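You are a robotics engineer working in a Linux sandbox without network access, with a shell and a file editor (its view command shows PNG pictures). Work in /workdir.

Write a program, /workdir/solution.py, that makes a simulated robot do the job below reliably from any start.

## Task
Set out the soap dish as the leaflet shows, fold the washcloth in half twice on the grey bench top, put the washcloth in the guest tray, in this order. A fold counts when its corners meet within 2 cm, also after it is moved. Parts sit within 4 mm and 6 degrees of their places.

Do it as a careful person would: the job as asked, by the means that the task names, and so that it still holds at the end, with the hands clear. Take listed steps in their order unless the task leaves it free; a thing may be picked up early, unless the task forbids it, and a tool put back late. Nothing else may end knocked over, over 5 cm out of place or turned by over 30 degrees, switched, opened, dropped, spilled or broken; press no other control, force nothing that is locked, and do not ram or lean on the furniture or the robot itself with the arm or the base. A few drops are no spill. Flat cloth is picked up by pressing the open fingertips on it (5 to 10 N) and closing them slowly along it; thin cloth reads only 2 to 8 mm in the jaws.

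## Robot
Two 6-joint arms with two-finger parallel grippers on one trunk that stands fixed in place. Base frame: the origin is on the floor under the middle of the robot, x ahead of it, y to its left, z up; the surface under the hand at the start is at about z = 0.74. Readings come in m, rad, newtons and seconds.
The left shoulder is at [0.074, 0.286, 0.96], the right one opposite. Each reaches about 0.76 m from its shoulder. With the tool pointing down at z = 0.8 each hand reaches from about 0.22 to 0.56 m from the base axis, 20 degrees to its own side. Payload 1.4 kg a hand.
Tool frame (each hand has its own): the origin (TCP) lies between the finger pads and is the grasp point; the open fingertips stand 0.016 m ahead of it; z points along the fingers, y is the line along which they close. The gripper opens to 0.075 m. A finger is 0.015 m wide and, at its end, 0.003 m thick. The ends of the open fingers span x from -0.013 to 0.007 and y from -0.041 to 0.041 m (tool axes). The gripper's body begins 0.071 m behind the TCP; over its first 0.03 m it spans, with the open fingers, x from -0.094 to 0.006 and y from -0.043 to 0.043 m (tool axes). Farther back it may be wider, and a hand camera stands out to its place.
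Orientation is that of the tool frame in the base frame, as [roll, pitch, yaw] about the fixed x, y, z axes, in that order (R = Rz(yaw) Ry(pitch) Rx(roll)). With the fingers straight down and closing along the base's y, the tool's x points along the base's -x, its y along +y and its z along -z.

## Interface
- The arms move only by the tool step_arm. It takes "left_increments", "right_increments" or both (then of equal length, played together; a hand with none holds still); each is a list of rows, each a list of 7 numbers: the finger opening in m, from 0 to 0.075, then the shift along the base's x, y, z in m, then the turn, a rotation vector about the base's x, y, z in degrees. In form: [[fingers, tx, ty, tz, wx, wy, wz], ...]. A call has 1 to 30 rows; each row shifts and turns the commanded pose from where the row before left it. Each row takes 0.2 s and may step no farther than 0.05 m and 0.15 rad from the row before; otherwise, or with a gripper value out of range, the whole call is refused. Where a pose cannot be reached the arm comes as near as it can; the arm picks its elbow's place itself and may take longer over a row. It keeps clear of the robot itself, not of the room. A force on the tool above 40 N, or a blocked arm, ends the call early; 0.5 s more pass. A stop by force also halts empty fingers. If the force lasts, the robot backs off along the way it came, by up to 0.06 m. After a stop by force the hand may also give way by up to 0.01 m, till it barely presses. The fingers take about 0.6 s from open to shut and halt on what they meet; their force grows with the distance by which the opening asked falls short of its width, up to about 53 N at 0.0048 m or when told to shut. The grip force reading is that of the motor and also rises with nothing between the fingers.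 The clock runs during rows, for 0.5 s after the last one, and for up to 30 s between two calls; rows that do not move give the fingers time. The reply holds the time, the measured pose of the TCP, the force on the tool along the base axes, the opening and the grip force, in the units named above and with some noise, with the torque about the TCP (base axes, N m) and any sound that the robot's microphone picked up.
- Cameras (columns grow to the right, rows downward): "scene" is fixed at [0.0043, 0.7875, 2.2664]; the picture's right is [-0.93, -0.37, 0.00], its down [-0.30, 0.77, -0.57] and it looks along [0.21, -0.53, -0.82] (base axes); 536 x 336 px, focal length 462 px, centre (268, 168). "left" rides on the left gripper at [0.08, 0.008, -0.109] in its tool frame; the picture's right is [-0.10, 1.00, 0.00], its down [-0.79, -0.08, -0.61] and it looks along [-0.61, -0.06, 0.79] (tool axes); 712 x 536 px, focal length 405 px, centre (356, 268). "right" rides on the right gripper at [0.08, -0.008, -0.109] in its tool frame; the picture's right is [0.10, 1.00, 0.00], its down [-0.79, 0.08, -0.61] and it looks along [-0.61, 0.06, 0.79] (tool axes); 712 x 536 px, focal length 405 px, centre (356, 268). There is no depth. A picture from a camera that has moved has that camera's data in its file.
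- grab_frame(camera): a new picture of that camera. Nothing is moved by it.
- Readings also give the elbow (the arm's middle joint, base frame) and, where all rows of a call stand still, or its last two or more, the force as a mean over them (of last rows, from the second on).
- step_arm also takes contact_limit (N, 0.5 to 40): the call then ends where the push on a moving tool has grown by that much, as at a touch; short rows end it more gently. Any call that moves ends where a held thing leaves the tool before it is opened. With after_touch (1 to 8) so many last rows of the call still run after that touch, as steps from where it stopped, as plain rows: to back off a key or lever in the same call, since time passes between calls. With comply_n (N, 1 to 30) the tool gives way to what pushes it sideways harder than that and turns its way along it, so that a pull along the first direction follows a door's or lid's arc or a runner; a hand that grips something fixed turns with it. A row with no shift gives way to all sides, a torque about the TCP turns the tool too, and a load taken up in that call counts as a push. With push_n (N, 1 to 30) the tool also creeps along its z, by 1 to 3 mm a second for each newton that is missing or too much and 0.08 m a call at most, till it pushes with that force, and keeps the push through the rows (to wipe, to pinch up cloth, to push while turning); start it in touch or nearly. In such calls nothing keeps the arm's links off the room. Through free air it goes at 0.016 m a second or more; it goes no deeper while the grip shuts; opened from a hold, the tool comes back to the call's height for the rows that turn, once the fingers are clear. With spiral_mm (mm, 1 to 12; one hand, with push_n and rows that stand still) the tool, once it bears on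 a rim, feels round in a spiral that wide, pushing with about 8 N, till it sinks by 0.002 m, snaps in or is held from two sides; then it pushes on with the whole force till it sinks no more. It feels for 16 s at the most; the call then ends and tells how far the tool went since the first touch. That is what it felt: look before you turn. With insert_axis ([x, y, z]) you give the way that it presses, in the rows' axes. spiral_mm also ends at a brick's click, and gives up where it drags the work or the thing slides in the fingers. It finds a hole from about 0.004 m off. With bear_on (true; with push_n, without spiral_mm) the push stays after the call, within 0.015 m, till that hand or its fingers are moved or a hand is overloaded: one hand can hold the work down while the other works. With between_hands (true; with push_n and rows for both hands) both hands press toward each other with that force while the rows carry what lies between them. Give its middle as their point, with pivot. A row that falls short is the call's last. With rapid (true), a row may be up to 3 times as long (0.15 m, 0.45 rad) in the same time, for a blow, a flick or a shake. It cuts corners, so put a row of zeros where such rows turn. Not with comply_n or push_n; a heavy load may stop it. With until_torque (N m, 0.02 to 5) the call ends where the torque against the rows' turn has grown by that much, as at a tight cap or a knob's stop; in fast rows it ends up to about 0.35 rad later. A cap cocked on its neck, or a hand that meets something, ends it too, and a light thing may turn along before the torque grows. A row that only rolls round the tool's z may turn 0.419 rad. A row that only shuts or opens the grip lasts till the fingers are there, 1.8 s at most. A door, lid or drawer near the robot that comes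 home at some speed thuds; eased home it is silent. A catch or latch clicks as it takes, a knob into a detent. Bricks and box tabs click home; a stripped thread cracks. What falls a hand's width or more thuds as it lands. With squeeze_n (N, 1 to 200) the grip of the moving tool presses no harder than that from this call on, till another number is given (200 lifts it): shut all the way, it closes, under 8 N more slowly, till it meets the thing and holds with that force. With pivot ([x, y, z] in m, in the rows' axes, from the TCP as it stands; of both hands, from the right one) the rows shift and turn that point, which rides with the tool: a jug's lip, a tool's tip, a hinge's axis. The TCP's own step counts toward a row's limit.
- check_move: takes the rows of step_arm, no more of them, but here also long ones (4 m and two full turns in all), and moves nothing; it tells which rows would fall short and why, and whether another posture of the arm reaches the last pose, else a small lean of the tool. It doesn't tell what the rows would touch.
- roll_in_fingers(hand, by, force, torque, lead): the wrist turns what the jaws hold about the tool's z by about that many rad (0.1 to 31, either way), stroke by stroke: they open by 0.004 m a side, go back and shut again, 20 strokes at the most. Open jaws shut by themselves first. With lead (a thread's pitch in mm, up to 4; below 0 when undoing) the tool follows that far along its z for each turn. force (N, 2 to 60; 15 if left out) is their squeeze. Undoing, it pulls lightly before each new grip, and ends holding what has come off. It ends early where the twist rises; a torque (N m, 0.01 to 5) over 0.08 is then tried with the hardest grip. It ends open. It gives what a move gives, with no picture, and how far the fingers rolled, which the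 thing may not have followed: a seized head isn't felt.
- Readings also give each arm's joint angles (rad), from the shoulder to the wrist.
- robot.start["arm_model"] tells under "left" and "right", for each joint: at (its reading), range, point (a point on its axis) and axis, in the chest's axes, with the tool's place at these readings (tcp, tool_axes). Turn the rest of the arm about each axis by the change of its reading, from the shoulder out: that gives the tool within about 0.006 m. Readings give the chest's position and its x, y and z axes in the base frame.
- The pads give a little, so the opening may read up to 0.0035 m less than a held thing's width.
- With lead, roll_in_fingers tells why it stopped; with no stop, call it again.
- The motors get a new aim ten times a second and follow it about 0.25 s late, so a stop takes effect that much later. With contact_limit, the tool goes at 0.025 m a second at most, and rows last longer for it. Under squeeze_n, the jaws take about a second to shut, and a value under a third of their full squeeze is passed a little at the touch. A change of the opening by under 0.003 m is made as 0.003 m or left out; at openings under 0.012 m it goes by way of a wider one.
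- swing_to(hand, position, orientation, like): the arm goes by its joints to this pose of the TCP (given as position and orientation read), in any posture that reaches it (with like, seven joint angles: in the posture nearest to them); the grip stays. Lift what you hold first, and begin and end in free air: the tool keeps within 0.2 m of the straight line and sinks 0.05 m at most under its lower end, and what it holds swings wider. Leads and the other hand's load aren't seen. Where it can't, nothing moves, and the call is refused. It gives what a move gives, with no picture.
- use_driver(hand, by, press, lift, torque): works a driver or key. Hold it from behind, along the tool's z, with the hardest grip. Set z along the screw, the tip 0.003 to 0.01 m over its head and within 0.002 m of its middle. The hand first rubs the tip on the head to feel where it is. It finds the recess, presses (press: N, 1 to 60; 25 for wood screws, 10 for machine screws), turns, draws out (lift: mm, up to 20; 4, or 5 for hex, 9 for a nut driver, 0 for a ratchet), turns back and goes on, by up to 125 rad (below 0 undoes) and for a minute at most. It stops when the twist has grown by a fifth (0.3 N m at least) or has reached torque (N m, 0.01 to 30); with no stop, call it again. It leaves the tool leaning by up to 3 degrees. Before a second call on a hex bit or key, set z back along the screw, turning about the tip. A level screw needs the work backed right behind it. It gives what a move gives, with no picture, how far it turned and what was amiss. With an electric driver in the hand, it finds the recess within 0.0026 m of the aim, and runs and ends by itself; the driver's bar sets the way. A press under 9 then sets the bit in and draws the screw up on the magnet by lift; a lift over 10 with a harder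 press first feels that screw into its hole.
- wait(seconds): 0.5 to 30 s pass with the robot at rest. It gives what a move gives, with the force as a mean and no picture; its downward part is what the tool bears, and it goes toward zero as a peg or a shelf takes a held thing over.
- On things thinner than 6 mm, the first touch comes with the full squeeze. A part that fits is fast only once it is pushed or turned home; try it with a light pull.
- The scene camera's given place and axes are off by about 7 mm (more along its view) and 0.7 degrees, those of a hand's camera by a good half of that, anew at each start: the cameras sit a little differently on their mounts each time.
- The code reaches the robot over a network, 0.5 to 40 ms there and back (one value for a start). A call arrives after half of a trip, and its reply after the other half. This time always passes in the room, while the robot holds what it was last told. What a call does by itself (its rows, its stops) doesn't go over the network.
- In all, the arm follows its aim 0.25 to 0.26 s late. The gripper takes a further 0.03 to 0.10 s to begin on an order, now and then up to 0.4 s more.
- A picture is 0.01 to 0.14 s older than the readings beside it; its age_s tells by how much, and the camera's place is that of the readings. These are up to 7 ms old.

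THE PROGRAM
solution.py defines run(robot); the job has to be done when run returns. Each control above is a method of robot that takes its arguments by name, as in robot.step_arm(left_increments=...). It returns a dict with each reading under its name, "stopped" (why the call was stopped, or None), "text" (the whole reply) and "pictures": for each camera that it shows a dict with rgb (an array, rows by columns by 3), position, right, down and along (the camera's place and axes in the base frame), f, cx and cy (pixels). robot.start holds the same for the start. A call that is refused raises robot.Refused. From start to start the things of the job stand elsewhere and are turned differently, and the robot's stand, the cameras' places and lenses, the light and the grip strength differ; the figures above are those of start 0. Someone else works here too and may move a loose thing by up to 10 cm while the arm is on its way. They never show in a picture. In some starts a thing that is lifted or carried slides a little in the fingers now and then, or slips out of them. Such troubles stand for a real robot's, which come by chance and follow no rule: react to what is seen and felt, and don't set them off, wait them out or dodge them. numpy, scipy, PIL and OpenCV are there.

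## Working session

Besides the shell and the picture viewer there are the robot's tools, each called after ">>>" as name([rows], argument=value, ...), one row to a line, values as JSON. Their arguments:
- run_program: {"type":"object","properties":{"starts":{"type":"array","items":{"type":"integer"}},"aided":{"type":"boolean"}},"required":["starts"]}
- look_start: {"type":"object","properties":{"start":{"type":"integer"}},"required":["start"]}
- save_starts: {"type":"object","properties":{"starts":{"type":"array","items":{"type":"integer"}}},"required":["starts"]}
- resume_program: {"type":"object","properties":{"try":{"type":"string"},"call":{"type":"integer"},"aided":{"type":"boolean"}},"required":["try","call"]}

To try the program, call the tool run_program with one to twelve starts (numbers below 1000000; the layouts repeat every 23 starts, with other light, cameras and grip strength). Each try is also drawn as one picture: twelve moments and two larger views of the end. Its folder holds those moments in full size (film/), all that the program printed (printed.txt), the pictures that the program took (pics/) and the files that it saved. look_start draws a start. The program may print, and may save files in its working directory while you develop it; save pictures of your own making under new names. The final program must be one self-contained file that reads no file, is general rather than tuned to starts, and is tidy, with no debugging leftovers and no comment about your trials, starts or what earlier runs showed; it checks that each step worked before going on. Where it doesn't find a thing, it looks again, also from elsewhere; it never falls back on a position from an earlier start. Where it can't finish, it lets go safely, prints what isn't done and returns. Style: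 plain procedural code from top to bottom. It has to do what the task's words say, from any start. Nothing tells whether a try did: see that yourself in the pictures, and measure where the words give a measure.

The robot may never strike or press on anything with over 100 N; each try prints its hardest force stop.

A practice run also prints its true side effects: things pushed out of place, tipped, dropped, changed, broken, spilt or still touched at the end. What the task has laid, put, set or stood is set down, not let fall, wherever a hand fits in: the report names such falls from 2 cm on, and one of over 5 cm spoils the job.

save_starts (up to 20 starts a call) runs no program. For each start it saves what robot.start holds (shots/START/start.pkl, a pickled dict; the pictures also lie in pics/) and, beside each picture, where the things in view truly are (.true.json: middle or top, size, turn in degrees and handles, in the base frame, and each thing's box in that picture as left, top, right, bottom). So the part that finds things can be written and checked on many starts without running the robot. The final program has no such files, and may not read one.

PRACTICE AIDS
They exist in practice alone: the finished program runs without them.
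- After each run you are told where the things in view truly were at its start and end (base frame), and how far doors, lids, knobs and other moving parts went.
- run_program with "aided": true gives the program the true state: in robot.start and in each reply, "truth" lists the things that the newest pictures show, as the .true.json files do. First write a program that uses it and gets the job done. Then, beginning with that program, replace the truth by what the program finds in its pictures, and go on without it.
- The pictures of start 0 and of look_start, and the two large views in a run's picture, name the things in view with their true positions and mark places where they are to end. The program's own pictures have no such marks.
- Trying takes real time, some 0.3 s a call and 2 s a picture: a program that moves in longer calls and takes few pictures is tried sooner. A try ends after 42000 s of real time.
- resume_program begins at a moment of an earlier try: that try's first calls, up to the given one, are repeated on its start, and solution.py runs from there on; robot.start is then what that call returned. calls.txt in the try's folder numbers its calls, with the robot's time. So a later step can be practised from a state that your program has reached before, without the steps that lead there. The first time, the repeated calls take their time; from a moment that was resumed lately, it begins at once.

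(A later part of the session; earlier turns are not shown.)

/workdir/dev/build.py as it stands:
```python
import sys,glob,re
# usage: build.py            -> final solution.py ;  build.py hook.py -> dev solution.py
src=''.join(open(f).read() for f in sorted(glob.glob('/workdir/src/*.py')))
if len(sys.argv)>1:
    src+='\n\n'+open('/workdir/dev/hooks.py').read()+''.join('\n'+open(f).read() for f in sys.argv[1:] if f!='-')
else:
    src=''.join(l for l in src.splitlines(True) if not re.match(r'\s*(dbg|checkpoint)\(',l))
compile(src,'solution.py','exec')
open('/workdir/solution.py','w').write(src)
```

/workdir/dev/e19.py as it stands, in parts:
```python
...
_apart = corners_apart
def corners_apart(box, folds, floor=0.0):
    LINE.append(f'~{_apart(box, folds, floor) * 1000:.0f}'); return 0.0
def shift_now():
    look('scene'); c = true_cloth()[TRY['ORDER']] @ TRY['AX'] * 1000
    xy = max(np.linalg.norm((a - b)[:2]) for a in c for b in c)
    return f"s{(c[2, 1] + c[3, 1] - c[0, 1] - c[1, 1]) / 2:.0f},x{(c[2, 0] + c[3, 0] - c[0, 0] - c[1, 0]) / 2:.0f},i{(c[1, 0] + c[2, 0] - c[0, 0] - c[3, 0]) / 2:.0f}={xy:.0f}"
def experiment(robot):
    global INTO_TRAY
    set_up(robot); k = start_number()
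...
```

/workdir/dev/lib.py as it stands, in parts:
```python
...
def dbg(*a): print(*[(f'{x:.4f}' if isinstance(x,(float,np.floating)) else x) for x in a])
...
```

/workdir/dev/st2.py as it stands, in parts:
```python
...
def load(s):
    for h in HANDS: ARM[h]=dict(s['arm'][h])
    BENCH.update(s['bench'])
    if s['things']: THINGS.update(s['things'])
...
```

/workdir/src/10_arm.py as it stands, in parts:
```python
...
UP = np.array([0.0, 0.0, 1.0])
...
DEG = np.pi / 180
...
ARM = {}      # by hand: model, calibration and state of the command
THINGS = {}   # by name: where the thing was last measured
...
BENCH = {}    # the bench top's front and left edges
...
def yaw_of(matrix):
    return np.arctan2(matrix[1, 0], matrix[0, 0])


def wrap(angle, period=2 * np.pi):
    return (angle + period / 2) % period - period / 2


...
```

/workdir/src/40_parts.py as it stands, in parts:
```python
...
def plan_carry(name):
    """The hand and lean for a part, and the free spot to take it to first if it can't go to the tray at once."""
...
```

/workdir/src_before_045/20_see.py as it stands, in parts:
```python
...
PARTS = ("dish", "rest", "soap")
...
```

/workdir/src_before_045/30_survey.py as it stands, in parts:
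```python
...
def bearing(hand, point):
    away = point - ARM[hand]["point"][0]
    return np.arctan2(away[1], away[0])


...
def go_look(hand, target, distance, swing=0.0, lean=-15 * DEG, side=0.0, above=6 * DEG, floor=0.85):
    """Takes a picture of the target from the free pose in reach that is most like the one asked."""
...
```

```bash
cd /workdir; python3 - <<'E'
s=open('dev/e19.py').read()
s=s.replace("""    LINE.append(f'~{_apart(box, folds, floor) * 1000:.0f}'); return 0.0
""","""    LINE.append(f'~{_apart(box, folds, floor) * 1000:.0f}')
    if folds == 2:
        rough = box['corners'][1] + (floor + 0.012) * UP; inward = box['pose'][1] @ [-1, 1, 0]; ARM['right']['grip'] = 0.0
        v = go_look('right', rough, 0.2, wrap(np.arctan2(inward[1], inward[0]) - bearing('right', rough)), 10 * DEG, above=8 * DEG, floor=0.8)
        dbg('OBLIQUE', rough, yaw_of(box['pose'][1]), v and v['pose'][0] - rough)
    return 0.0
""")
open('dev/e19.py','w').write(s)
E
python3 dev/build.py dev/e16.py dev/e19.py; cd dev; python3 fake.py 032_start61 "SHUT[0]=0.008; b=fold_twice(); s=put_in_tray(b); print(s and is_stowed(*s,1.0))" 2>&1 | tail -3; grep OBLI /tmp/fake_start0/dbg.txt
cat > t_plan.py <<'E'
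from lib import *
import time
for k in range(127,139):
    a,t,m,s,b,n,tr=pickle.load(open(f'/workdir/runs/044_start{k}/state_survey.pkl','rb'))
    ARM.update(a);THINGS.clear();THINGS.update(t);BENCH.update(b)
    print('==',k)
    for name in PARTS:
        t0=time.time(); plan_carry(name)
E
python3 t_plan.py | cut -c1-170; grep -h "\] plan" ../runs/044_start13[45]/dbg.txt | cut -c1-170 | head -20
```

```text
True
time 417.5 calls 511 cpu 5.592899994
[458] OBLIQUE [0.4671 0.0053 0.752 ] 0.0038 [ 0.1049 -0.0872  0.1974]
[511] OBLIQUE [ 0.4939 -0.4091  0.757 ] -1.2963 [-0.0648 -0.1395  0.1846]
== 127
plan dish [(inf, 'right', -20, None), (4.3, 'left', -5, '(0.3000 -0.1000 0.7400 | 30.0)'), (inf, 'right', -20, '(0.3000 -0.2200 0.7400 | 0.0)')]
plan rest [(inf, 'right', -20, None), (5.0, 'left', 20, '(0.3000 -0.1000 0.7400 | 105.0)'), (inf, 'right', -20, '(0.3000 -0.2200 0.7400 | 0.0)')]
plan soap [(inf, 'right', -20, None), (3.9, 'left', 5, '(0.3000 -0.1000 0.7400 | 30.0)'), (inf, 'right', -20, '(0.3000 -0.2200 0.7400 | 0.0)')]
== 128
plan dish [(4.2, 'right', -15, None), (inf, 'left', -20, '(0.3000 -0.2000 0.7400 | 0.0)'), (7.7, 'right', -15, '(0.3000 -0.1600 0.7400 | 135.0)')]
plan rest [(inf, 'right', -20, None), (4.5, 'left', 5, '(0.3000 -0.1400 0.7400 | 15.0)'), (inf, 'right', -20, '(0.3000 -0.2000 0.7400 | 0.0)')]
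plan soap [(3.8, 'right', 20, None), (4.4, 'left', 5, '(0.3000 0.1400 0.7400 | 135.0)'), (5.4, 'right', 20, '(0.3000 -0.1600 0.7400 | 135.0)')]
== 129
plan dish [(inf, 'right', -20, None), (7.1, 'left', -10, '(0.3400 -0.1200 0.7400 | 45.0)'), (inf, 'right', -20, '(0.3400 -0.1600 0.7400 | 0.0)')]
plan rest [(inf, 'right', -20, None), (4.1, 'left', 5, '(0.3400 -0.1200 0.7400 | 45.0)'), (inf, 'right', -20, '(0.3400 -0.1600 0.7400 | 0.0)')]
plan soap [(14.1, 'right', 35, None), (inf, 'left', -20, '(0.3400 -0.1600 0.7400 | 0.0)'), (9.7, 'right', 35, '(0.3600 -0.1400 0.7400 | 90.0)')]
== 130
plan dish [(5.6, 'right', 20, None), (4.0, 'left', 5, '(0.3000 -0.1400 0.7400 | 15.0)'), (5.7, 'right', 25, '(0.3600 -0.1800 0.7400 | 135.0)')]
plan rest [(inf, 'right', -20, None), (inf, 'left', -20, '(0.3000 -0.3200 0.7400 | 0.0)'), (inf, 'right', -20, '(0.3000 -0.3200 0.7400 | 0.0)')]
plan soap [(inf, 'right', -20, None), (4.2, 'left', 5, '(0.3000 -0.1400 0.7400 | 15.0)'), (inf, 'right', -20, '(0.3000 -0.3200 0.7400 | 0.0)')]
== 131
plan dish [(inf, 'right', -20, None), (16.3, 'left', -5, '(0.3000 0.2600 0.7400 | 60.0)'), (inf, 'right', -20, '(0.3000 0.2600 0.7400 | 0.0)')]
plan rest [(inf, 'right', -20, None), (10.8, 'left', 30, '(0.5400 -0.0400 0.7400 | 150.0)'), (inf, 'right', -20, '(0.4200 0.2000 0.7400 | 0.0)')]
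plan soap [(3.0, 'right', 15, None)]
== 132
plan dish [(inf, 'right', -20, None), (6.0, 'left', 5, '(0.3400 0.1200 0.7400 | 165.0)'), (inf, 'right', -20, '(0.3200 -0.2000 0.7400 | 0.0)')]
plan rest [(inf, 'right', -20, None), (inf, 'left', -20, '(0.3200 -0.2000 0.7400 | 0.0)'), (inf, 'right', -20, '(0.3200 -0.2000 0.7400 | 0.0)')]
plan soap [(inf, 'right', -20, None), (6.9, 'left', 5, '(0.3400 0.1000 0.7400 | 150.0)'), (inf, 'right', -20, '(0.3200 -0.2000 0.7400 | 0.0)')]
== 133
plan dish [(inf, 'right', -20, None), (4.5, 'left', 5, '(0.3200 -0.1200 0.7400 | 45.0)'), (inf, 'right', -20, '(0.3200 -0.2800 0.7400 | 0.0)')]
plan rest [(inf, 'right', -20, None), (inf, 'left', -20, '(0.3200 -0.2800 0.7400 | 0.0)'), (inf, 'right', -20, '(0.3200 -0.2800 0.7400 | 0.0)')]
plan soap [(inf, 'right', -20, None), (inf, 'left', -20, '(0.3200 -0.2800 0.7400 | 0.0)'), (inf, 'right', -20, '(0.3200 -0.2800 0.7400 | 0.0)')]
== 134
plan dish [(inf, 'right', -20, None), (3.9, 'left', 5, '(0.3200 -0.0600 0.7400 | 60.0)'), (inf, 'right', -20, '(0.3000 -0.1400 0.7400 | 0.0)')]
plan rest [(inf, 'right', -20, None), (5.0, 'left', 20, '(0.3200 -0.0600 0.7400 | 105.0)'), (inf, 'right', -20, '(0.3000 -0.1400 0.7400 | 0.0)')]
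plan soap [(inf, 'right', -20, None), (11.9, 'left', 35, '(0.3000 -0.1200 0.7400 | 105.0)'), (inf, 'right', -20, '(0.3000 -0.1400 0.7400 | 0.0)')]
== 135
plan dish [(15.0, 'right', 35, None), (6.8, 'left', 15, '(0.4600 0.0600 0.7400 | 105.0)'), (13.0, 'right', 35, '(0.4600 0.0600 0.7400 | 105.0)')]
plan rest [(8.1, 'right', 25, None), (7.5, 'left', 30, '(0.5000 -0.0800 0.7400 | 120.0)'), (7.1, 'right', 30, '(0.5000 -0.0800 0.7400 | 30.0)')]
plan soap [(inf, 'right', -20, None), (5.9, 'left', 0, '(0.3000 0.1800 0.7400 | 0.0)'), (inf, 'right', -20, '(0.3000 0.1800 0.7400 | 0.0)')]
== 136
plan dish [(inf, 'right', -20, None), (4.0, 'left', 5, '(0.3200 -0.1000 0.7400 | 30.0)'), (inf, 'right', -20, '(0.3000 -0.2200 0.7400 | 0.0)')]
plan rest [(inf, 'right', -20, None), (6.7, 'left', 30, '(0.3200 -0.1000 0.7400 | 105.0)'), (inf, 'right', -20, '(0.3000 -0.2200 0.7400 | 0.0)')]
plan soap [(inf, 'right', -20, None), (6.3, 'left', 25, '(0.3200 -0.1000 0.7400 | 105.0)'), (inf, 'right', -20, '(0.3000 -0.2200 0.7400 | 0.0)')]
== 137
plan dish [(inf, 'right', -20, None), (8.7, 'left', -10, '(0.3000 0.0000 0.7400 | 45.0)'), (inf, 'right', -20, '(0.3000 -0.1800 0.7400 | 0.0)')]
plan rest [(inf, 'right', -20, None), (4.7, 'left', 15, '(0.3000 -0.0200 0.7400 | 120.0)'), (inf, 'right', -20, '(0.3000 -0.1800 0.7400 | 0.0)')]
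plan soap [(inf, 'right', -20, None), (3.8, 'left', 5, '(0.3000 0.0000 0.7400 | 90.0)'), (inf, 'right', -20, '(0.3000 -0.1800 0.7400 | 0.0)')]
== 138
plan dish [(inf, 'right', -20, None), (4.4, 'left', 5, '(0.3200 -0.1000 0.7400 | 30.0)'), (inf, 'right', -20, '(0.3000 -0.2200 0.7400 | 0.0)')]
plan rest [(5.8, 'right', 20, None), (inf, 'left', -20, '(0.3000 -0.2200 0.7400 | 0.0)'), (6.2, 'right', 25, '(0.3200 -0.1000 0.7400 | 105.0)')]
plan soap [(inf, 'right', -20, None), (inf, 'left', -20, '(0.3000 -0.2200 0.7400 | 0.0)'), (inf, 'right', -20, '(0.3000 -0.2200 0.7400 | 0.0)')]
[84] plan dish [(inf, 'right', -20, None), (3.9, 'left', 5, '(0.3200 -0.0600 0.7400 | 60.0)'), (inf, 'right', -20, '(0.2800 -0.1400 0.7400 | 0.0)')]
[103] plan dish [(0.4, 'right', 5, None)]
[155] plan rest [(inf, 'right', -20, None), (5.0, 'left', 20, '(0.3200 -0.0600 0.7400 | 105.0)'), (inf, 'right', -20, '(0.2800 -0.1400 0.7400 | 0.0)')]
[189] plan rest [(0.5, 'right', 5, None)]
[214] plan rest [(0.6, 'right', 5, None)]
[270] plan rest [(0.6, 'right', 5, None)]
[364] plan soap [(inf, 'right', -20, None), (15.7, 'left', 35, '(0.2800 0.2000 0.7400 | 0.0)'), (inf, 'right', -20, '(0.2800 0.2000 0.7400 | 0.0)')]
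[407] plan soap [(inf, 'right', -20, None), (12.3, 'left', 30, '(0.5600 -0.0400 0.7400 | 150.0)'), (inf, 'right', -20, '(0.5600 -0.0400 0.7400 | 0.0)')]
[418] plan soap [(inf, 'right', -20, None), (12.4, 'left', 30, '(0.5600 -0.0400 0.7400 | 150.0)'), (inf, 'right', -20, '(0.5600 -0.0400 0.7400 | 0.0)')]
[440] plan soap [(3.4, 'right', -15, None)]
[84] plan dish [(15.0, 'right', 35, None), (4.7, 'left', 15, '(0.2600 -0.1200 0.7400 | 90.0)'), (10.7, 'right', 35, '(0.2600 -0.1200 0.7400 | 150.0)')]
[112] plan dish [(14.5, 'right', 35, None), (4.7, 'left', 15, '(0.2600 -0.1200 0.7400 | 90.0)'), (10.2, 'right', 35, '(0.2600 -0.1200 0.7400 | 150.0)')]
[131] plan dish [(0.3, 'right', 5, None)]
[183] plan rest [(8.1, 'right', 25, None), (7.2, 'left', 30, '(0.2600 -0.1200 0.7400 | 105.0)'), (7.0, 'right', 30, '(0.2600 -0.1200 0.7400 | 150.0)')]
[225] plan rest [(0.3, 'right', 5, None)]
```

>>> run_program(starts=[139,140,141,142,143,144,145,146,147,148,149,150], aided=true)

```text
start 139: the program ran to its end; ended at 1038 s after 639 calls; force stops 0; side effects: none; picture: runs/045_start139/film.png
truly, at the start (base frame, m): guest tray middle [0.504, -0.363, 0.753], turned 90.0 degrees; soap dish middle [0.483, 0.172, 0.749], turned -166.0 degrees; slatted soap rest middle [0.633, 0.049, 0.751], turned -159.0 degrees; soap bar middle [0.607, -0.176, 0.753], turned -124.0 degrees; washcloth middle [0.459, -0.04, 0.758], its own corners [[0.491, -0.038, 0.743], [0.538, -0.137, 0.743], [0.317, -0.045, 0.746], [0.462, 0.103, 0.744]], 43% lying open; grey bench top top [0.635, -0.5, 0.74], turned -90.0 degrees; guest tray top [0.543, -0.363, 0.745], turned 90.0 degrees
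truly, at the end (base frame, m): guest tray middle [0.504, -0.363, 0.753], turned 90.0 degrees; soap dish middle [0.403, -0.363, 0.754], turned -90.0 degrees; slatted soap rest middle [0.401, -0.36, 0.76], turned 90.0 degrees; soap bar middle [0.4, -0.36, 0.784], turned 91.0 degrees; washcloth middle [0.53, -0.356, 0.759], its own corners [[0.458, -0.42, 0.761], [0.454, -0.411, 0.754], [0.457, -0.405, 0.748], [0.475, -0.419, 0.769]], 25% lying open; grey bench top top [0.635, -0.5, 0.74], turned -90.0 degrees; long peg middle [0.555, -0.567, 0.783], turned -90.0 degrees; long peg middle [0.555, -0.615, 0.783], turned -90.0 degrees; long peg middle [0.615, -0.591, 0.783], turned -90.0 degrees; long peg block middle [0.585, -0.615, 0.75], turned -90.0 degrees; long peg middle [0.555, -0.663, 0.783], turned -90.0 degrees; peg deck middle [0.4, -0.695, 0.762], turned -90.0 degrees; long peg middle [0.615, -0.639, 0.783], turned -90.0 degrees; guest tray leaflet middle [0.81, -0.289, 0.873], turned -99.0 degrees
398 d[0,1,0]0/0 r[2,2,0]1/0 s[2,0,0]1/0  s F263 H7 ~6 Q16 ~14 s-2,x8,i4=16 t l S23 B s11,x11,i4=23 ~25 size [136. 145.] lies True True wall 70

start 140: the program ran to its end; ended at 1516 s after 952 calls; force stops 0; side effects: none; picture: runs/045_start140/film.png
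truly, at the start (base frame, m): guest tray middle [0.524, -0.28, 0.753], turned -116.0 degrees; soap dish middle [0.332, 0.191, 0.749], turned 78.0 degrees; slatted soap rest middle [0.609, -0.006, 0.751], turned 148.0 degrees; soap bar middle [0.545, 0.12, 0.753], turned -90.0 degrees; washcloth middle [0.459, 0.01, 0.758], its own corners [[0.491, 0.012, 0.743], [0.538, -0.087, 0.743], [0.317, 0.005, 0.746], [0.462, 0.153, 0.744]], 43% lying open; grey bench top top [0.635, -0.45, 0.74], turned -90.0 degrees; guest tray top [0.489, -0.263, 0.745], turned -116.0 degrees; long peg middle [0.555, -0.517, 0.783], turned -90.0 degrees
truly, at the end (base frame, m): guest tray middle [0.522, -0.28, 0.753], turned -115.0 degrees; soap dish middle [0.612, -0.322, 0.764], turned 63.0 degrees; slatted soap rest middle [0.609, -0.006, 0.751], turned 148.0 degrees; soap bar middle [0.545, 0.12, 0.753], turned -90.0 degrees; washcloth middle [0.49, -0.369, 0.764], its own corners [[0.439, -0.328, 0.796], [0.669, -0.363, 0.757], [0.416, -0.382, 0.772], [0.373, -0.318, 0.77]], 41% lying open; guest tray top [0.487, -0.263, 0.745], turned -115.0 degrees
no dish 922 d[0,-1,0]-2/12 r[-285,-137,-9]83/0 s[-372,-248,-31]25/0  F67 H233 wall 112

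start 141: the program ran to its end; ended at 1008 s after 597 calls; force stops 0; side effects: none; picture: runs/045_start141/film.png
truly, at the start (base frame, m): guest tray middle [0.457, -0.316, 0.753], turned -164.0 degrees; soap dish middle [0.338, 0.227, 0.749], turned -88.0 degrees; slatted soap rest middle [0.631, 0.085, 0.751], turned 18.0 degrees; soap bar middle [0.445, 0.214, 0.753], turned 98.0 degrees; washcloth middle [0.459, 0.01, 0.758], its own corners [[0.491, 0.012, 0.743], [0.538, -0.087, 0.743], [0.317, 0.005, 0.746], [0.462, 0.153, 0.744]], 43% lying open; grey bench top top [0.635, -0.45, 0.74], turned -90.0 degrees; guest tray top [0.446, -0.278, 0.745], turned -164.0 degrees
truly, at the end (base frame, m): guest tray middle [0.456, -0.317, 0.753], turned -164.0 degrees; soap dish middle [0.484, -0.413, 0.754], turned 16.0 degrees; slatted soap rest middle [0.484, -0.413, 0.76], turned -164.0 degrees; soap bar middle [0.482, -0.414, 0.784], turned -164.0 degrees; washcloth middle [0.426, -0.278, 0.757], its own corners [[0.371, -0.357, 0.763], [0.386, -0.363, 0.754], [0.384, -0.357, 0.748], [0.39, -0.354, 0.767]], 27% lying open; grey bench top top [0.635, -0.45, 0.74], turned -90.0 degrees; guest tray top [0.446, -0.28, 0.745], turned -164.0 degrees; long peg middle [0.555, -0.517, 0.783], turned -90.0 degrees; peg deck middle [0.4, -0.645, 0.762], turned -90.0 degrees; long peg block middle [0.585, -0.565, 0.75], turned -90.0 degrees; long peg middle [0.615, -0.541, 0.783], turned -90.0 degrees; long peg middle [0.615, -0.589, 0.783], turned -90.0 degrees
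348 d[0,0,0]0/0 r[0,0,0]0/0 s[2,0,0]0/0  s F265 H9 ~13 Q27 ~15 s-16,x-5,i1=27 t l S19 B s-3,x-6,i2=19 ~21 size [139. 145.] lies True True wall 69

start 142: the program ran to its end; ended at 1401 s after 781 calls; force stops 0; side effects: none; picture: runs/045_start142/film.png
truly, at the start (base frame, m): guest tray middle [0.5, -0.292, 0.753], turned 78.0 degrees; soap dish middle [0.566, -0.043, 0.749], turned 47.0 degrees; slatted soap rest middle [0.664, 0.23, 0.751], turned -94.0 degrees; soap bar middle [0.306, 0.276, 0.753], turned -106.0 degrees; washcloth middle [0.392, 0.045, 0.757], its own corners [[0.406, 0.042, 0.743], [0.469, -0.05, 0.743], [0.249, 0.06, 0.747], [0.407, 0.176, 0.744]], 44% lying open; grey bench top top [0.585, -0.4, 0.74], turned -90.0 degrees; guest tray top [0.538, -0.3, 0.745], turned 78.0 degrees; long peg middle [0.505, -0.467, 0.783], turned -90.0 degrees; long peg middle [0.505, -0.515, 0.783], turned -90.0 degrees; long peg middle [0.565, -0.491, 0.783], turned -90.0 degrees; long peg block middle [0.535, -0.515, 0.75], turned -90.0 degrees; long peg middle [0.565, -0.539, 0.783], turned -90.0 degrees
truly, at the end (base frame, m): guest tray middle [0.5, -0.292, 0.753], turned 78.0 degrees; soap dish middle [0.401, -0.27, 0.754], turned 78.0 degrees; slatted soap rest middle [0.399, -0.269, 0.76], turned 78.0 degrees; soap bar middle [0.387, -0.268, 0.784], turned -106.0 degrees; washcloth middle [0.529, -0.286, 0.757], its own corners [[0.447, -0.322, 0.755], [0.451, -0.344, 0.748], [0.454, -0.34, 0.767], [0.448, -0.324, 0.762]], 28% lying open; grey bench top top [0.585, -0.4, 0.74], turned -90.0 degrees; guest tray top [0.538, -0.3, 0.745], turned 78.0 degrees; long peg middle [0.505, -0.467, 0.783], turned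 -90.0 degrees; long peg middle [0.505, -0.515, 0.783], turned -90.0 degrees; long peg middle [0.565, -0.491, 0.783], turned -90.0 degrees; long peg block middle [0.535, -0.515, 0.75], turned -90.0 degrees; long peg middle [0.565, -0.539, 0.783], turned -90.0 degrees; peg deck middle [0.35, -0.595, 0.762], turned -90.0 degrees; guest tray leaflet middle [0.801, -0.125, 0.873], turned -91.0 degrees
343 d[0,0,0]0/0 r[-1,0,0]0/0 s[-3,0,0]1/0  s s s F271 H24 ~29 Q24 ~11 s-2,x-4,i-19=24 t l S22 A s2,x-1,i-17=22 ~22 size [143. 142.] lies True True wall 100

start 143: the program ran to its end; ended at 1191 s after 738 calls; force stops 0; side effects: none; picture: runs/045_start143/film.png
truly, at the start (base frame, m): guest tray middle [0.485, -0.169, 0.753], turned 78.0 degrees; soap dish middle [0.313, 0.321, 0.749], turned 120.0 degrees; slatted soap rest middle [0.621, 0.17, 0.751], turned -43.0 degrees; soap bar middle [0.466, 0.338, 0.753], turned -29.0 degrees; washcloth middle [0.409, 0.11, 0.758], its own corners [[0.441, 0.112, 0.743], [0.488, 0.013, 0.743], [0.267, 0.105, 0.746], [0.412, 0.253, 0.744]], 43% lying open; grey bench top top [0.585, -0.35, 0.74], turned -90.0 degrees; guest tray top [0.523, -0.178, 0.745], turned 78.0 degrees
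truly, at the end (base frame, m): guest tray middle [0.485, -0.161, 0.753], turned 76.0 degrees; soap dish middle [0.392, -0.125, 0.759], turned 76.0 degrees; slatted soap rest middle [0.393, -0.129, 0.764], turned -104.0 degrees; soap bar middle [0.488, 0.377, 0.753], turned -56.0 degrees; washcloth middle [0.52, -0.195, 0.757], its own corners [[0.567, -0.276, 0.764], [0.56, -0.272, 0.75], [0.585, -0.257, 0.752], [0.56, -0.272, 0.77]], 28% lying open; grey bench top top [0.585, -0.35, 0.74], turned -90.0 degrees; guest tray top [0.523, -0.171, 0.745], turned 76.0 degrees; long peg middle [0.505, -0.417, 0.783], turned -90.0 degrees; long peg middle [0.565, -0.441, 0.783], turned -90.0 degrees; long peg middle [0.505, -0.465, 0.783], turned -90.0 degrees; long peg block middle [0.535, -0.465, 0.75], turned -90.0 degrees; long peg middle [0.565, -0.489, 0.783], turned -90.0 degrees; long peg middle [0.505, -0.513, 0.783], turned -90.0 degrees; peg deck middle [0.35, -0.545, 0.762], turned -90.0 degrees; guest tray leaflet middle [0.793, -0.045, 0.873], turned -90.0 degrees; drain pan middle [0.533, -0.73, 0.751], turned -90.0 degrees
no rest 494 d[12,-1,0]0/5 r[9,-3,0]0/5 s[480,39,-31]75/0  s F270 H23 ~26 Q36 ~15 s-24,x-6,i13=36 t l S29 B s-11,x-6,i14=29 ~28 size [141. 139.] lies True True wall 77

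start 144: the program ran to its end; ended at 1428 s after 839 calls; force stops 0; side effects: none; picture: runs/045_start144/film.png
truly, at the start (base frame, m): guest tray middle [0.505, -0.268, 0.753], turned -175.0 degrees; soap dish middle [0.364, 0.247, 0.749], turned -97.0 degrees; slatted soap rest middle [0.587, 0.1, 0.751], turned 71.0 degrees; soap bar middle [0.491, 0.258, 0.753], turned -36.0 degrees; washcloth middle [0.451, 0.018, 0.758], its own corners [[0.475, 0.025, 0.743], [0.539, -0.063, 0.743], [0.318, 0.022, 0.743], [0.462, 0.163, 0.744]], 44% lying open; grey bench top top [0.635, -0.4, 0.74], turned -90.0 degrees; guest tray top [0.502, -0.229, 0.745], turned -175.0 degrees
truly, at the end (base frame, m): guest tray middle [0.506, -0.266, 0.753], turned -175.0 degrees; soap dish middle [0.515, -0.365, 0.754], turned -175.0 degrees; slatted soap rest middle [0.515, -0.367, 0.76], turned 5.0 degrees; soap bar middle [0.514, -0.366, 0.784], turned -175.0 degrees; washcloth middle [0.485, -0.219, 0.757], its own corners [[0.428, -0.293, 0.757], [0.42, -0.279, 0.755], [0.436, -0.3, 0.748], [0.434, -0.296, 0.769]], 27% lying open; grey bench top top [0.635, -0.4, 0.74], turned -90.0 degrees; guest tray top [0.503, -0.227, 0.745], turned -175.0 degrees; long peg middle [0.555, -0.467, 0.783], turned -90.0 degrees; long peg middle [0.555, -0.515, 0.783], turned -90.0 degrees; long peg block middle [0.585, -0.515, 0.75], turned -90.0 degrees; long peg middle [0.615, -0.491, 0.783], turned -90.0 degrees; peg deck middle [0.4, -0.595, 0.762], turned -90.0 degrees; long peg middle [0.555, -0.563, 0.783], turned -90.0 degrees; long peg middle [0.615, -0.539, 0.783], turned -90.0 degrees; guest tray leaflet middle [0.83, -0.175, 0.873], turned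 -93.0 degrees
398 d[0,-1,0]0/0 r[0,1,0]0/0 s[1,0,0]0/0  s F266 H53 s s s F270 H25 ~27 Q23 ~15 s-4,x2,i-12=23 t l S26 A s3,x5,i-13=26 ~27 size [140. 143.] lies True True wall 104

start 145: the program ran to its end; ended at 1036 s after 623 calls; force stops 0; side effects: none; picture: runs/045_start145/film.png
truly, at the start (base frame, m): guest tray middle [0.396, -0.222, 0.753], turned 85.0 degrees; soap dish middle [0.283, 0.262, 0.749], turned 129.0 degrees; slatted soap rest middle [0.527, 0.216, 0.751], turned -32.0 degrees; soap bar middle [0.545, -0.016, 0.753], turned -76.0 degrees; washcloth middle [0.359, 0.06, 0.758], its own corners [[0.391, 0.062, 0.743], [0.438, -0.037, 0.743], [0.217, 0.055, 0.746], [0.362, 0.204, 0.744]], 43% lying open; grey bench top top [0.535, -0.4, 0.74], turned -90.0 degrees; guest tray top [0.435, -0.226, 0.745], turned 85.0 degrees; long peg middle [0.455, -0.467, 0.783], turned -90.0 degrees
truly, at the end (base frame, m): guest tray middle [0.379, -0.226, 0.753], turned 87.0 degrees; soap dish middle [0.279, -0.22, 0.754], turned -94.0 degrees; slatted soap rest middle [0.279, -0.222, 0.76], turned -94.0 degrees; soap bar middle [0.279, -0.221, 0.784], turned 87.0 degrees; washcloth middle [0.408, -0.252, 0.757], its own corners [[0.459, -0.324, 0.76], [0.466, -0.32, 0.753], [0.481, -0.315, 0.754], [0.473, -0.31, 0.766]], 28% lying open; grey bench top top [0.535, -0.4, 0.74], turned -90.0 degrees; long peg middle [0.455, -0.467, 0.783], turned -90.0 degrees; long peg middle [0.515, -0.491, 0.783], turned -90.0 degrees; long peg middle [0.455, -0.515, 0.783], turned -90.0 degrees; long peg block middle [0.485, -0.515, 0.75], turned -90.0 degrees; long peg middle [0.515, -0.539, 0.783], turned -90.0 degrees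; long peg middle [0.455, -0.563, 0.783], turned -90.0 degrees; peg deck middle [0.3, -0.595, 0.762], turned -90.0 degrees; guest tray leaflet middle [0.757, -0.102, 0.873], turned -92.0 degrees; drain pan middle [0.483, -0.78, 0.751], turned -90.0 degrees
377 d[1,0,0]-1/0 r[-1,0,0]-1/0 s[0,0,0]0/0  s F268 H16 ~19 Q27 ~30 s-11,x-5,i-2=27 t l S24 B s-0,x-8,i1=24 ~25 size [145. 141.] lies True True wall 71

start 146: the program ran to its end; ended at 1453 s after 823 calls; force stops 0; side effects: none; picture: runs/045_start146/film.png
truly, at the start (base frame, m): guest tray middle [0.404, -0.291, 0.753], turned 91.0 degrees; soap dish middle [0.255, 0.217, 0.749], turned -97.0 degrees; slatted soap rest middle [0.556, 0.152, 0.751], turned 147.0 degrees; soap bar middle [0.391, 0.212, 0.753], turned 51.0 degrees; washcloth middle [0.359, 0.01, 0.758], its own corners [[0.391, 0.012, 0.743], [0.438, -0.087, 0.743], [0.217, 0.005, 0.746], [0.362, 0.154, 0.744]], 43% lying open; grey bench top top [0.535, -0.45, 0.74], turned -90.0 degrees; guest tray top [0.443, -0.29, 0.745], turned 91.0 degrees; guest tray leaflet middle [0.689, -0.219, 0.873], turned -95.0 degrees
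truly, at the end (base frame, m): guest tray middle [0.404, -0.291, 0.753], turned 91.0 degrees; soap dish middle [0.304, -0.293, 0.754], turned 91.0 degrees; slatted soap rest middle [0.301, -0.292, 0.76], turned 91.0 degrees; soap bar middle [0.285, -0.291, 0.784], turned 86.0 degrees; washcloth middle [0.425, -0.288, 0.757], its own corners [[0.363, -0.358, 0.761], [0.367, -0.364, 0.755], [0.371, -0.359, 0.748], [0.377, -0.356, 0.767]], 26% lying open; grey bench top top [0.535, -0.45, 0.74], turned -90.0 degrees; guest tray top [0.443, -0.29, 0.745], turned 91.0 degrees; long peg middle [0.455, -0.517, 0.783], turned -90.0 degrees; long peg middle [0.455, -0.565, 0.783], turned -90.0 degrees; long peg middle [0.515, -0.541, 0.783], turned -90.0 degrees; long peg block middle [0.485, -0.565, 0.75], turned -90.0 degrees; long peg middle [0.455, -0.613, 0.783], turned -90.0 degrees; long peg middle [0.515, -0.589, 0.783], turned -90.0 degrees; peg deck middle [0.3, -0.645, 0.762], turned -90.0 degrees; guest tray leaflet middle [0.689, -0.219, 0.873], turned -95.0 degrees
402 d[0,-1,0]0/0 r[0,-1,0]1/0 s[0,-1,0]0/0  s s s s F272 H6 ~4 Q17 ~19 s-10,x-8,i4=17 t l S14 A s1,x-4,i3=14 ~13 size [139. 141.] lies True True wall 109

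start 147: the program ran to its end; ended at 1154 s after 679 calls; force stops 0; side effects: none; picture: runs/045_start147/film.png
truly, at the start (base frame, m): guest tray middle [0.472, -0.184, 0.753], turned -30.0 degrees; soap dish middle [0.354, 0.292, 0.749], turned -70.0 degrees; slatted soap rest middle [0.598, 0.242, 0.751], turned -100.0 degrees; soap bar middle [0.459, 0.306, 0.753], turned -107.0 degrees; washcloth middle [0.459, 0.11, 0.758], its own corners [[0.491, 0.112, 0.743], [0.538, 0.013, 0.743], [0.317, 0.105, 0.746], [0.462, 0.253, 0.744]], 43% lying open; grey bench top top [0.635, -0.35, 0.74], turned -90.0 degrees; guest tray top [0.453, -0.218, 0.745], turned -30.0 degrees
truly, at the end (base frame, m): guest tray middle [0.476, -0.177, 0.753], turned -30.0 degrees; soap dish middle [0.524, -0.091, 0.754], turned -30.0 degrees; slatted soap rest middle [0.526, -0.093, 0.76], turned -29.0 degrees; soap bar middle [0.524, -0.091, 0.784], turned 152.0 degrees; washcloth middle [0.444, -0.231, 0.757], its own corners [[0.47, -0.324, 0.755], [0.452, -0.315, 0.748], [0.478, -0.31, 0.75], [0.463, -0.32, 0.763]], 27% lying open; grey bench top top [0.635, -0.35, 0.74], turned -90.0 degrees; long peg middle [0.555, -0.417, 0.783], turned -90.0 degrees; long peg middle [0.555, -0.465, 0.783], turned -90.0 degrees; long peg middle [0.615, -0.441, 0.783], turned -90.0 degrees; long peg block middle [0.585, -0.465, 0.75], turned -90.0 degrees; peg deck middle [0.4, -0.545, 0.762], turned -90.0 degrees; guest tray leaflet middle [0.778, -0.04, 0.873], turned -83.0 degrees
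370 d[-1,-2,0]0/0 r[1,-2,0]1/0 s[-1,-2,0]2/0  s s F266 H23 ~25 Q23 ~8 s-12,x6,i12=23 t l S26 B s-7,x6,i14=26 ~7 size [140. 143.] lies False True wall 82

start 148: the program ran to its end; ended at 947 s after 548 calls; force stops 0; side effects: none; picture: runs/045_start148/film.png
truly, at the start (base frame, m): guest tray middle [0.515, -0.319, 0.753], turned 75.0 degrees; soap dish middle [0.392, 0.22, 0.749], turned -128.0 degrees; slatted soap rest middle [0.602, 0.118, 0.751], turned 139.0 degrees; soap bar middle [0.613, -0.028, 0.753], turned 33.0 degrees; washcloth middle [0.459, 0.01, 0.758], its own corners [[0.491, 0.012, 0.743], [0.538, -0.087, 0.743], [0.317, 0.005, 0.746], [0.462, 0.153, 0.744]], 43% lying open; grey bench top top [0.635, -0.45, 0.74], turned -90.0 degrees; guest tray top [0.553, -0.329, 0.745], turned 75.0 degrees; long peg middle [0.555, -0.517, 0.783], turned -90.0 degrees
truly, at the end (base frame, m): guest tray middle [0.515, -0.319, 0.753], turned 75.0 degrees; soap dish middle [0.417, -0.294, 0.754], turned -105.0 degrees; slatted soap rest middle [0.416, -0.291, 0.76], turned -105.0 degrees; soap bar middle [0.406, -0.287, 0.784], turned 71.0 degrees; washcloth middle [0.54, -0.32, 0.757], its own corners [[0.458, -0.36, 0.76], [0.453, -0.35, 0.748], [0.464, -0.373, 0.75], [0.465, -0.352, 0.771]], 28% lying open; grey bench top top [0.635, -0.45, 0.74], turned -90.0 degrees; guest tray top [0.553, -0.329, 0.745], turned 75.0 degrees; long peg middle [0.555, -0.517, 0.783], turned -90.0 degrees; long peg middle [0.555, -0.565, 0.783], turned -90.0 degrees; long peg middle [0.615, -0.541, 0.783], turned -90.0 degrees; long peg block middle [0.585, -0.565, 0.75], turned -90.0 degrees; long peg middle [0.555, -0.613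, 0.783], turned -90.0 degrees; peg deck middle [0.4, -0.645, 0.762], turned -90.0 degrees; long peg middle [0.615, -0.589, 0.783], turned -90.0 degrees
291 d[-1,0,0]1/0 r[-1,-2,0]1/0 s[-1,-1,0]1/0  s F262 H22 ~27 Q22 ~22 s-2,x-2,i16=22 t l S25 A s1,x-6,i14=25 ~31 size [139. 147.] lies True True wall 72

start 149: the program ran to its end; ended at 939 s after 588 calls; force stops 0; side effects: none; picture: runs/045_start149/film.png
truly, at the start (base frame, m): guest tray middle [0.533, -0.338, 0.753], turned -3.0 degrees; soap dish middle [0.344, 0.152, 0.749], turned 78.0 degrees; slatted soap rest middle [0.611, -0.062, 0.751], turned -136.0 degrees; soap bar middle [0.655, 0.117, 0.753], turned -6.0 degrees; washcloth middle [0.459, -0.04, 0.758], its own corners [[0.491, -0.038, 0.743], [0.538, -0.137, 0.743], [0.317, -0.045, 0.746], [0.462, 0.103, 0.744]], 43% lying open; grey bench top top [0.635, -0.5, 0.74], turned -90.0 degrees; guest tray top [0.531, -0.377, 0.745], turned -3.0 degrees; long peg middle [0.555, -0.567, 0.783], turned -90.0 degrees; long peg middle [0.555, -0.615, 0.783], turned -90.0 degrees; long peg middle [0.615, -0.591, 0.783], turned -90.0 degrees; long peg block middle [0.585, -0.615, 0.75], turned -90.0 degrees; peg deck middle [0.4, -0.695, 0.762], turned -90.0 degrees
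truly, at the end (base frame, m): guest tray middle [0.533, -0.337, 0.753], turned -3.0 degrees; soap dish middle [0.54, -0.237, 0.754], turned -3.0 degrees; slatted soap rest middle [0.542, -0.237, 0.76], turned 177.0 degrees; soap bar middle [0.54, -0.237, 0.784], turned -3.0 degrees; washcloth middle [0.509, -0.373, 0.757], its own corners [[0.448, -0.446, 0.758], [0.441, -0.423, 0.748], [0.456, -0.445, 0.748], [0.448, -0.44, 0.764]], 26% lying open; grey bench top top [0.635, -0.5, 0.74], turned -90.0 degrees; guest tray top [0.531, -0.376, 0.745], turned -3.0 degrees; long peg middle [0.555, -0.567, 0.783], turned -90.0 degrees; long peg middle [0.555, -0.615, 0.783], turned -90.0 degrees; long peg middle [0.615, -0.591, 0.783], turned -90.0 degrees; long peg block middle [0.585, -0.615, 0.75], turned -90.0 degrees; peg deck middle [0.4, -0.695, 0.762], turned -90.0 degrees; long peg middle [0.615, -0.639, 0.783], turned -90.0 degrees
344 d[1,0,0]0/0 r[3,0,0]0/0 s[1,0,0]0/0  s F269 H26 ~30 Q26 ~11 s-4,x6,i-9=26 t l S27 B s0,x9,i-8=27 ~26 size [137. 143.] lies True True wall 68

start 150: the program ran to its end; ended at 1082 s after 634 calls; force stops 0; side effects: none; picture: runs/045_start150/film.png
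truly, at the start (base frame, m): guest tray middle [0.47, -0.227, 0.753], turned -13.0 degrees; soap dish middle [0.267, 0.277, 0.749], turned 141.0 degrees; slatted soap rest middle [0.526, 0.024, 0.751], turned 128.0 degrees; soap bar middle [0.417, 0.242, 0.753], turned 120.0 degrees; washcloth middle [0.379, 0.044, 0.758], its own corners [[0.395, 0.041, 0.743], [0.452, -0.054, 0.743], [0.238, 0.047, 0.745], [0.404, 0.175, 0.744]], 42% lying open; grey bench top top [0.535, -0.4, 0.74], turned -90.0 degrees; guest tray top [0.461, -0.265, 0.745], turned -13.0 degrees; long peg middle [0.455, -0.467, 0.783], turned -90.0 degrees; long peg middle [0.515, -0.491, 0.783], turned -90.0 degrees; long peg block middle [0.485, -0.515, 0.75], turned -90.0 degrees; guest tray leaflet middle [0.74, 0.009, 0.873], turned -86.0 degrees
truly, at the end (base frame, m): guest tray middle [0.471, -0.23, 0.753], turned -14.0 degrees; soap dish middle [0.495, -0.132, 0.754], turned -14.0 degrees; slatted soap rest middle [0.495, -0.132, 0.76], turned -14.0 degrees; soap bar middle [0.495, -0.132, 0.784], turned -13.0 degrees; washcloth middle [0.459, -0.29, 0.758], its own corners [[0.509, -0.371, 0.764], [0.503, -0.373, 0.748], [0.521, -0.359, 0.753], [0.497, -0.353, 0.779]], 27% lying open; grey bench top top [0.535, -0.4, 0.74], turned -90.0 degrees; guest tray top [0.462, -0.267, 0.745], turned -14.0 degrees; long peg middle [0.515, -0.491, 0.783], turned -90.0 degrees; long peg middle [0.455, -0.467, 0.783], turned -90.0 degrees; long peg block middle [0.485, -0.515, 0.75], turned -90.0 degrees; drying rack leaflet middle [0.733, -0.78, 0.873], turned -90.0 degrees
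384 d[0,1,0]0/0 r[0,1,0]0/0 s[0,1,0]1/0  s F271 H22 ~24 Q25 ~27 s-10,x-6,i12=25 t l S25 A s2,x-10,i15=25 ~25 size [139. 144.] lies True True wall 73
```

```bash
cd /workdir; for k in 139 141 142 143 144 145 146 147 148 149 150; do echo == $k; grep -h "CORNERS" runs/045_start$k/dbg.txt | grep -E "quarter|stowed|right shut" | cut -c1-220; done; python3 dev/f8.py 045 | cut -c1-175
```

```text
== 139
[553] CORNERS quarter x [-8,-1,5,3] y [1,0,-8,6] z [3,9,15,24] xy 16 top 30 w 0.0 0.0
[603] CORNERS right shut x [-6,1,6,-1] y [0,-3,-6,8] z [23,29,37,38] xy 15 top 38 w 0.0076 0.0087
[629] CORNERS stowed x [-9,-3,6,5] y [-4,-7,-3,14] z [8,14,21,29] xy 23 top 40 w 0.0395 0.0
== 141
[509] CORNERS quarter x [0,5,-4,-1] y [5,10,-15,-1] z [4,8,15,21] xy 27 top 32 w 0.0 0.0
[562] CORNERS right shut x [0,7,-3,-3] y [2,6,-11,4] z [15,18,38,35] xy 20 top 40 w 0.0076 0.0083
[587] CORNERS stowed x [0,6,-4,-2] y [1,2,-11,8] z [8,14,23,27] xy 19 top 34 w 0.0396 0.0
== 142
[691] CORNERS quarter x [13,-10,-10,5] y [5,-3,-3,1] z [3,10,16,22] xy 24 top 46 w 0.0 0.0
[745] CORNERS right shut x [10,-8,-8,4] y [5,-4,-5,3] z [21,32,36,36] xy 21 top 49 w 0.0081 0.0089
[771] CORNERS stowed x [11,-10,-8,6] y [4,-5,-4,6] z [8,15,22,27] xy 22 top 38 w 0.04 0.0
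== 143
[653] CORNERS quarter x [-6,11,1,-8] y [5,18,-11,-13] z [3,7,9,20] xy 36 top 33 w 0.0 0.0
[704] CORNERS right shut x [-9,14,2,-7] y [-2,15,-8,-7] z [21,9,31,39] xy 30 top 51 w 0.0084 0.0086
[728] CORNERS stowed x [-7,13,1,-7] y [-5,16,-7,-5] z [10,12,24,30] xy 29 top 33 w 0.0403 0.0
== 144
[753] CORNERS quarter x [10,-12,0,3] y [6,-2,-4,-1] z [3,9,12,24] xy 23 top 36 w 0.0 0.0
[803] CORNERS right shut x [9,-12,2,1] y [3,-3,-3,2] z [17,34,36,41] xy 22 top 41 w 0.0079 0.0088
[829] CORNERS stowed x [8,-14,1,4] y [6,-9,-2,4] z [8,15,17,29] xy 26 top 33 w 0.04 0.0
== 145
[538] CORNERS quarter x [-5,10,-12,7] y [6,6,-11,1] z [9,10,14,19] xy 27 top 43 w 0.0 0.0
[589] CORNERS right shut x [-4,13,-11,2] y [3,6,-11,4] z [28,21,37,37] xy 29 top 47 w 0.0084 0.009
[613] CORNERS stowed x [-4,11,-10,3] y [-3,3,-8,7] z [13,14,20,26] xy 24 top 36 w 0.0403 0.0
== 146
[734] CORNERS quarter x [2,7,-2,-6] y [5,5,-10,1] z [3,9,15,24] xy 17 top 31 w 0.0 0.0
[787] CORNERS right shut x [-1,6,-1,-5] y [1,0,-7,5] z [13,21,34,34] xy 13 top 44 w 0.0077 0.0087
[813] CORNERS stowed x [0,5,-1,-3] y [2,-3,-6,8] z [8,15,21,27] xy 14 top 33 w 0.0397 0.0
== 147
[587] CORNERS quarter x [-13,7,5,1] y [1,12,-5,-7] z [6,6,9,17] xy 23 top 34 w 0.0 0.0
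[645] CORNERS right shut x [-19,9,9,1] y [8,8,-8,-7] z [22,14,31,38] xy 32 top 39 w 0.0079 0.0086
[669] CORNERS stowed x [-13,7,7,-1] y [-5,12,-4,-4] z [8,10,15,23] xy 26 top 36 w 0.04 0.0
== 148
[458] CORNERS quarter x [-8,9,7,-9] y [-6,8,-2,-1] z [8,10,17,26] xy 22 top 46 w 0.0 0.0
[511] CORNERS right shut x [-11,0,14,-3] y [12,1,-6,-6] z [21,3,39,40] xy 31 top 50 w 0.0077 0.0088
[538] CORNERS stowed x [-7,13,2,-8] y [-9,8,-2,3] z [8,10,20,31] xy 25 top 34 w 0.0398 0.0
== 149
[500] CORNERS quarter x [9,-15,6,0] y [8,-3,-2,-2] z [3,6,16,21] xy 26 top 28 w 0.0 0.0
[553] CORNERS right shut x [10,-20,10,0] y [3,6,-5,-5] z [5,21,26,36] xy 32 top 44 w 0.0077 0.0086
[578] CORNERS stowed x [6,-15,8,2] y [8,-8,0,0] z [8,8,18,24] xy 27 top 33 w 0.0396 0.0
== 150
[548] CORNERS quarter x [-5,11,0,-7] y [-2,11,-5,-6] z [7,9,16,21] xy 25 top 36 w 0.0 0.0
[599] CORNERS right shut x [2,26,17,-44] y [-15,-5,-15,34] z [20,13,43,25] xy 81 top 50 w 0.0086 0.0095
[624] CORNERS stowed x [-2,12,3,-13] y [-10,8,-6,8] z [8,13,24,39] xy 25 top 39 w 0.0396 0.0
045_start139   call  471 | L: len 263 far  -16 near  10 -> near-far [-2, -1]   | R: len 271 far  -15 near  19 -> near-far [-7, 0]    size [276. 275.] stray 5 gaps [3. 7. 3. 5.
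045_start141   call  422 | L: len 274 far  -17 near  19 -> near-far [2, -5]    | R: len 265 far  -12 near  14 -> near-far [-6, -6]   size [276. 279.] stray 4 gaps [4. 4. 2. 4.
045_start142   call  598 | L: len 271 far  -21 near  25 -> near-far [11, 11]   | R: len 276 far  -16 near  15 -> near-far [22, 9]    size [276. 280.] stray 3 gaps [3. 3. 2. 1.
045_start143   call  569 | L: len 273 far  -13 near  18 -> near-far [-15, 14]  | R: len 273 far  -22 near  13 -> near-far [18, 15]   size [275. 274.] stray 3 gaps [1. 4. 3. 1.
045_start144   call  471 | L: len 273 far  -15 near  21 -> near-far [-52, 5]   | R: len 271 far  -17 near  14 -> near-far [-32, 9]   size [274. 271.] stray 4 gaps [2. 6. 3. 3.
045_start144   call  668 | L: len 271 far  -17 near  27 -> near-far [2, 10]    | R: len 274 far  -20 near  12 -> near-far [23, 8]    size [274. 277.] stray 6 gaps [5. 5. 1. 2.
045_start145   call  456 | L: len 269 far  -19 near  17 -> near-far [16, -1]   | R: len 272 far  -18 near  15 -> near-far [14, 1]    size [274. 274.] stray 6 gaps [7. 5. 2. 1.
045_start146   call  648 | L: len 274 far  -13 near  21 -> near-far [-6, 1]    | R: len 272 far  -16 near  22 -> near-far [-5, 1]    size [275. 277.] stray 4 gaps [3. 0. 5. 4.
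045_start147   call  501 | L: len 275 far   -9 near  24 -> near-far [-8, 9]    | R: len 266 far  -19 near   7 -> near-far [19, 12]   size [278. 276.] stray 4 gaps [2. 4. 4. 4.
045_start148   call  376 | L: len 262 far   -8 near  10 -> near-far [-15, 13]  | R: len 271 far  -18 near  14 -> near-far [17, 14]   size [273. 273.] stray 7 gaps [6. 5. 4. 3.
045_start149   call  418 | L: len 269 far  -12 near  19 -> near-far [-6, 13]   | R: len 271 far  -19 near  14 -> near-far [23, 12]   size [275. 278.] stray 4 gaps [1. 5. 1. 4.
045_start150   call  464 | L: len 273 far  -17 near  26 -> near-far [-9, 12]   | R: len 272 far  -21 near  14 -> near-far [17, 14]   size [277. 278.] stray 4 gaps [4. 3. 2. 2.
```

```bash
cd /workdir; for k in 142 146 148; do echo == $k; grep -hE "seated soap|CHECKPOINT (soap|parts|flat|half|quarter|stowed)" runs/045_start$k/dbg.txt | cut -c1-200; python3 - <<E
import pickle,glob,numpy as np
a,V=pickle.load(open('/workdir/runs/045_start$k/views.pkl','rb'))
last=None
for v in V:
    t=v['truth'].get('soap bar')
    if t and (last is None or np.abs(np.array(t['centre'])-last).max()>0.002):
        last=np.array(t['centre']); print(v['n'],t['centre'],t['yaw'])
E
done 2>&1 | grep -v "^[0-9]\{1,2\} " | tail -90
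```

```text
== 142
[341] seated soap 2 [0.65 0.65 0.59 0.68 0.62 0.63] [-2.4611 -0.3062 -0.7157] [0.3212 0.1652 0.6379] TRUE [-2.8 -0.4  0. ] yaw 1.0 tilt 0
[342] CHECKPOINT soap call 342 cpu 45.5591
[343] CHECKPOINT parts call 343 cpu 45.5637
[584] CHECKPOINT flat call 584 cpu 55.8228
[620] CHECKPOINT half call 620 cpu 57.3127
[690] CHECKPOINT quarter call 690 cpu 60.1815
[770] CHECKPOINT stowed call 770 cpu 66.1611
280 [0.31, 0.276, 0.783] -107.0
283 [0.311, -0.117, 0.776] -149.0
290 [0.309, -0.119, 0.753] -149.0
314 [0.31, -0.119, 0.781] -149.0
317 [0.404, -0.27, 0.822] -102.0
323 [0.401, -0.273, 0.803] -101.0
329 [0.402, -0.273, 0.791] -101.0
338 [0.402, -0.274, 0.784] -101.0
765 [0.387, -0.268, 0.784] -106.0
== 146
[400] seated soap 2 [0.82 0.82 0.76 0.77 0.8  0.71] [-0.1047  0.8585  0.7362] [ 0.0374 -0.1565 -0.2393] TRUE [-0.3 -1.   0. ] yaw 0.0 tilt 0
[401] CHECKPOINT soap call 401 cpu 49.4563
[402] CHECKPOINT parts call 402 cpu 49.4616
[634] CHECKPOINT flat call 634 cpu 60.1993
[670] CHECKPOINT half call 670 cpu 61.9509
[733] CHECKPOINT quarter call 733 cpu 64.8071
[812] CHECKPOINT stowed call 812 cpu 70.4878
288 [0.391, 0.212, 0.783] 51.0
292 [0.299, -0.12, 0.779] -151.0
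300 [0.3, -0.122, 0.753] -151.0
337 [0.303, -0.121, 0.783] -150.0
340 [0.309, -0.143, 0.753] -163.0
370 [0.31, -0.143, 0.781] -163.0
373 [0.306, -0.291, 0.819] 91.0
377 [0.304, -0.293, 0.8] 91.0
382 [0.305, -0.293, 0.791] 91.0
386 [0.305, -0.293, 0.786] 90.0
397 [0.305, -0.293, 0.784] 91.0
807 [0.285, -0.291, 0.784] 86.0
== 148
[289] seated soap 2 [0.75 0.75 0.68 0.74 0.73 0.72] [-0.2857 -0.0368  0.5022] [ 0.3728  0.2334 -0.3247] TRUE [-0.7 -0.8  0. ] yaw 1.0 tilt 0
[290] CHECKPOINT soap call 290 cpu 38.1722
[291] CHECKPOINT parts call 291 cpu 38.1767
[357] CHECKPOINT flat call 357 cpu 40.9963
[398] CHECKPOINT half call 398 cpu 42.4726
[457] CHECKPOINT quarter call 457 cpu 44.8589
[537] CHECKPOINT stowed call 537 cpu 49.9838
232 [0.609, -0.029, 0.769] 33.0
235 [0.355, -0.115, 0.78] -29.0
241 [0.356, -0.113, 0.753] -29.0
251 [0.355, -0.113, 0.78] -29.0
254 [0.42, -0.295, 0.822] 75.0
261 [0.419, -0.298, 0.803] 75.0
264 [0.419, -0.298, 0.791] 74.0
267 [0.417, -0.297, 0.79] 75.0
270 [0.419, -0.296, 0.789] 75.0
275 [0.418, -0.296, 0.786] 75.0
281 [0.419, -0.294, 0.785] 76.0
531 [0.406, -0.287, 0.784] 71.0
```

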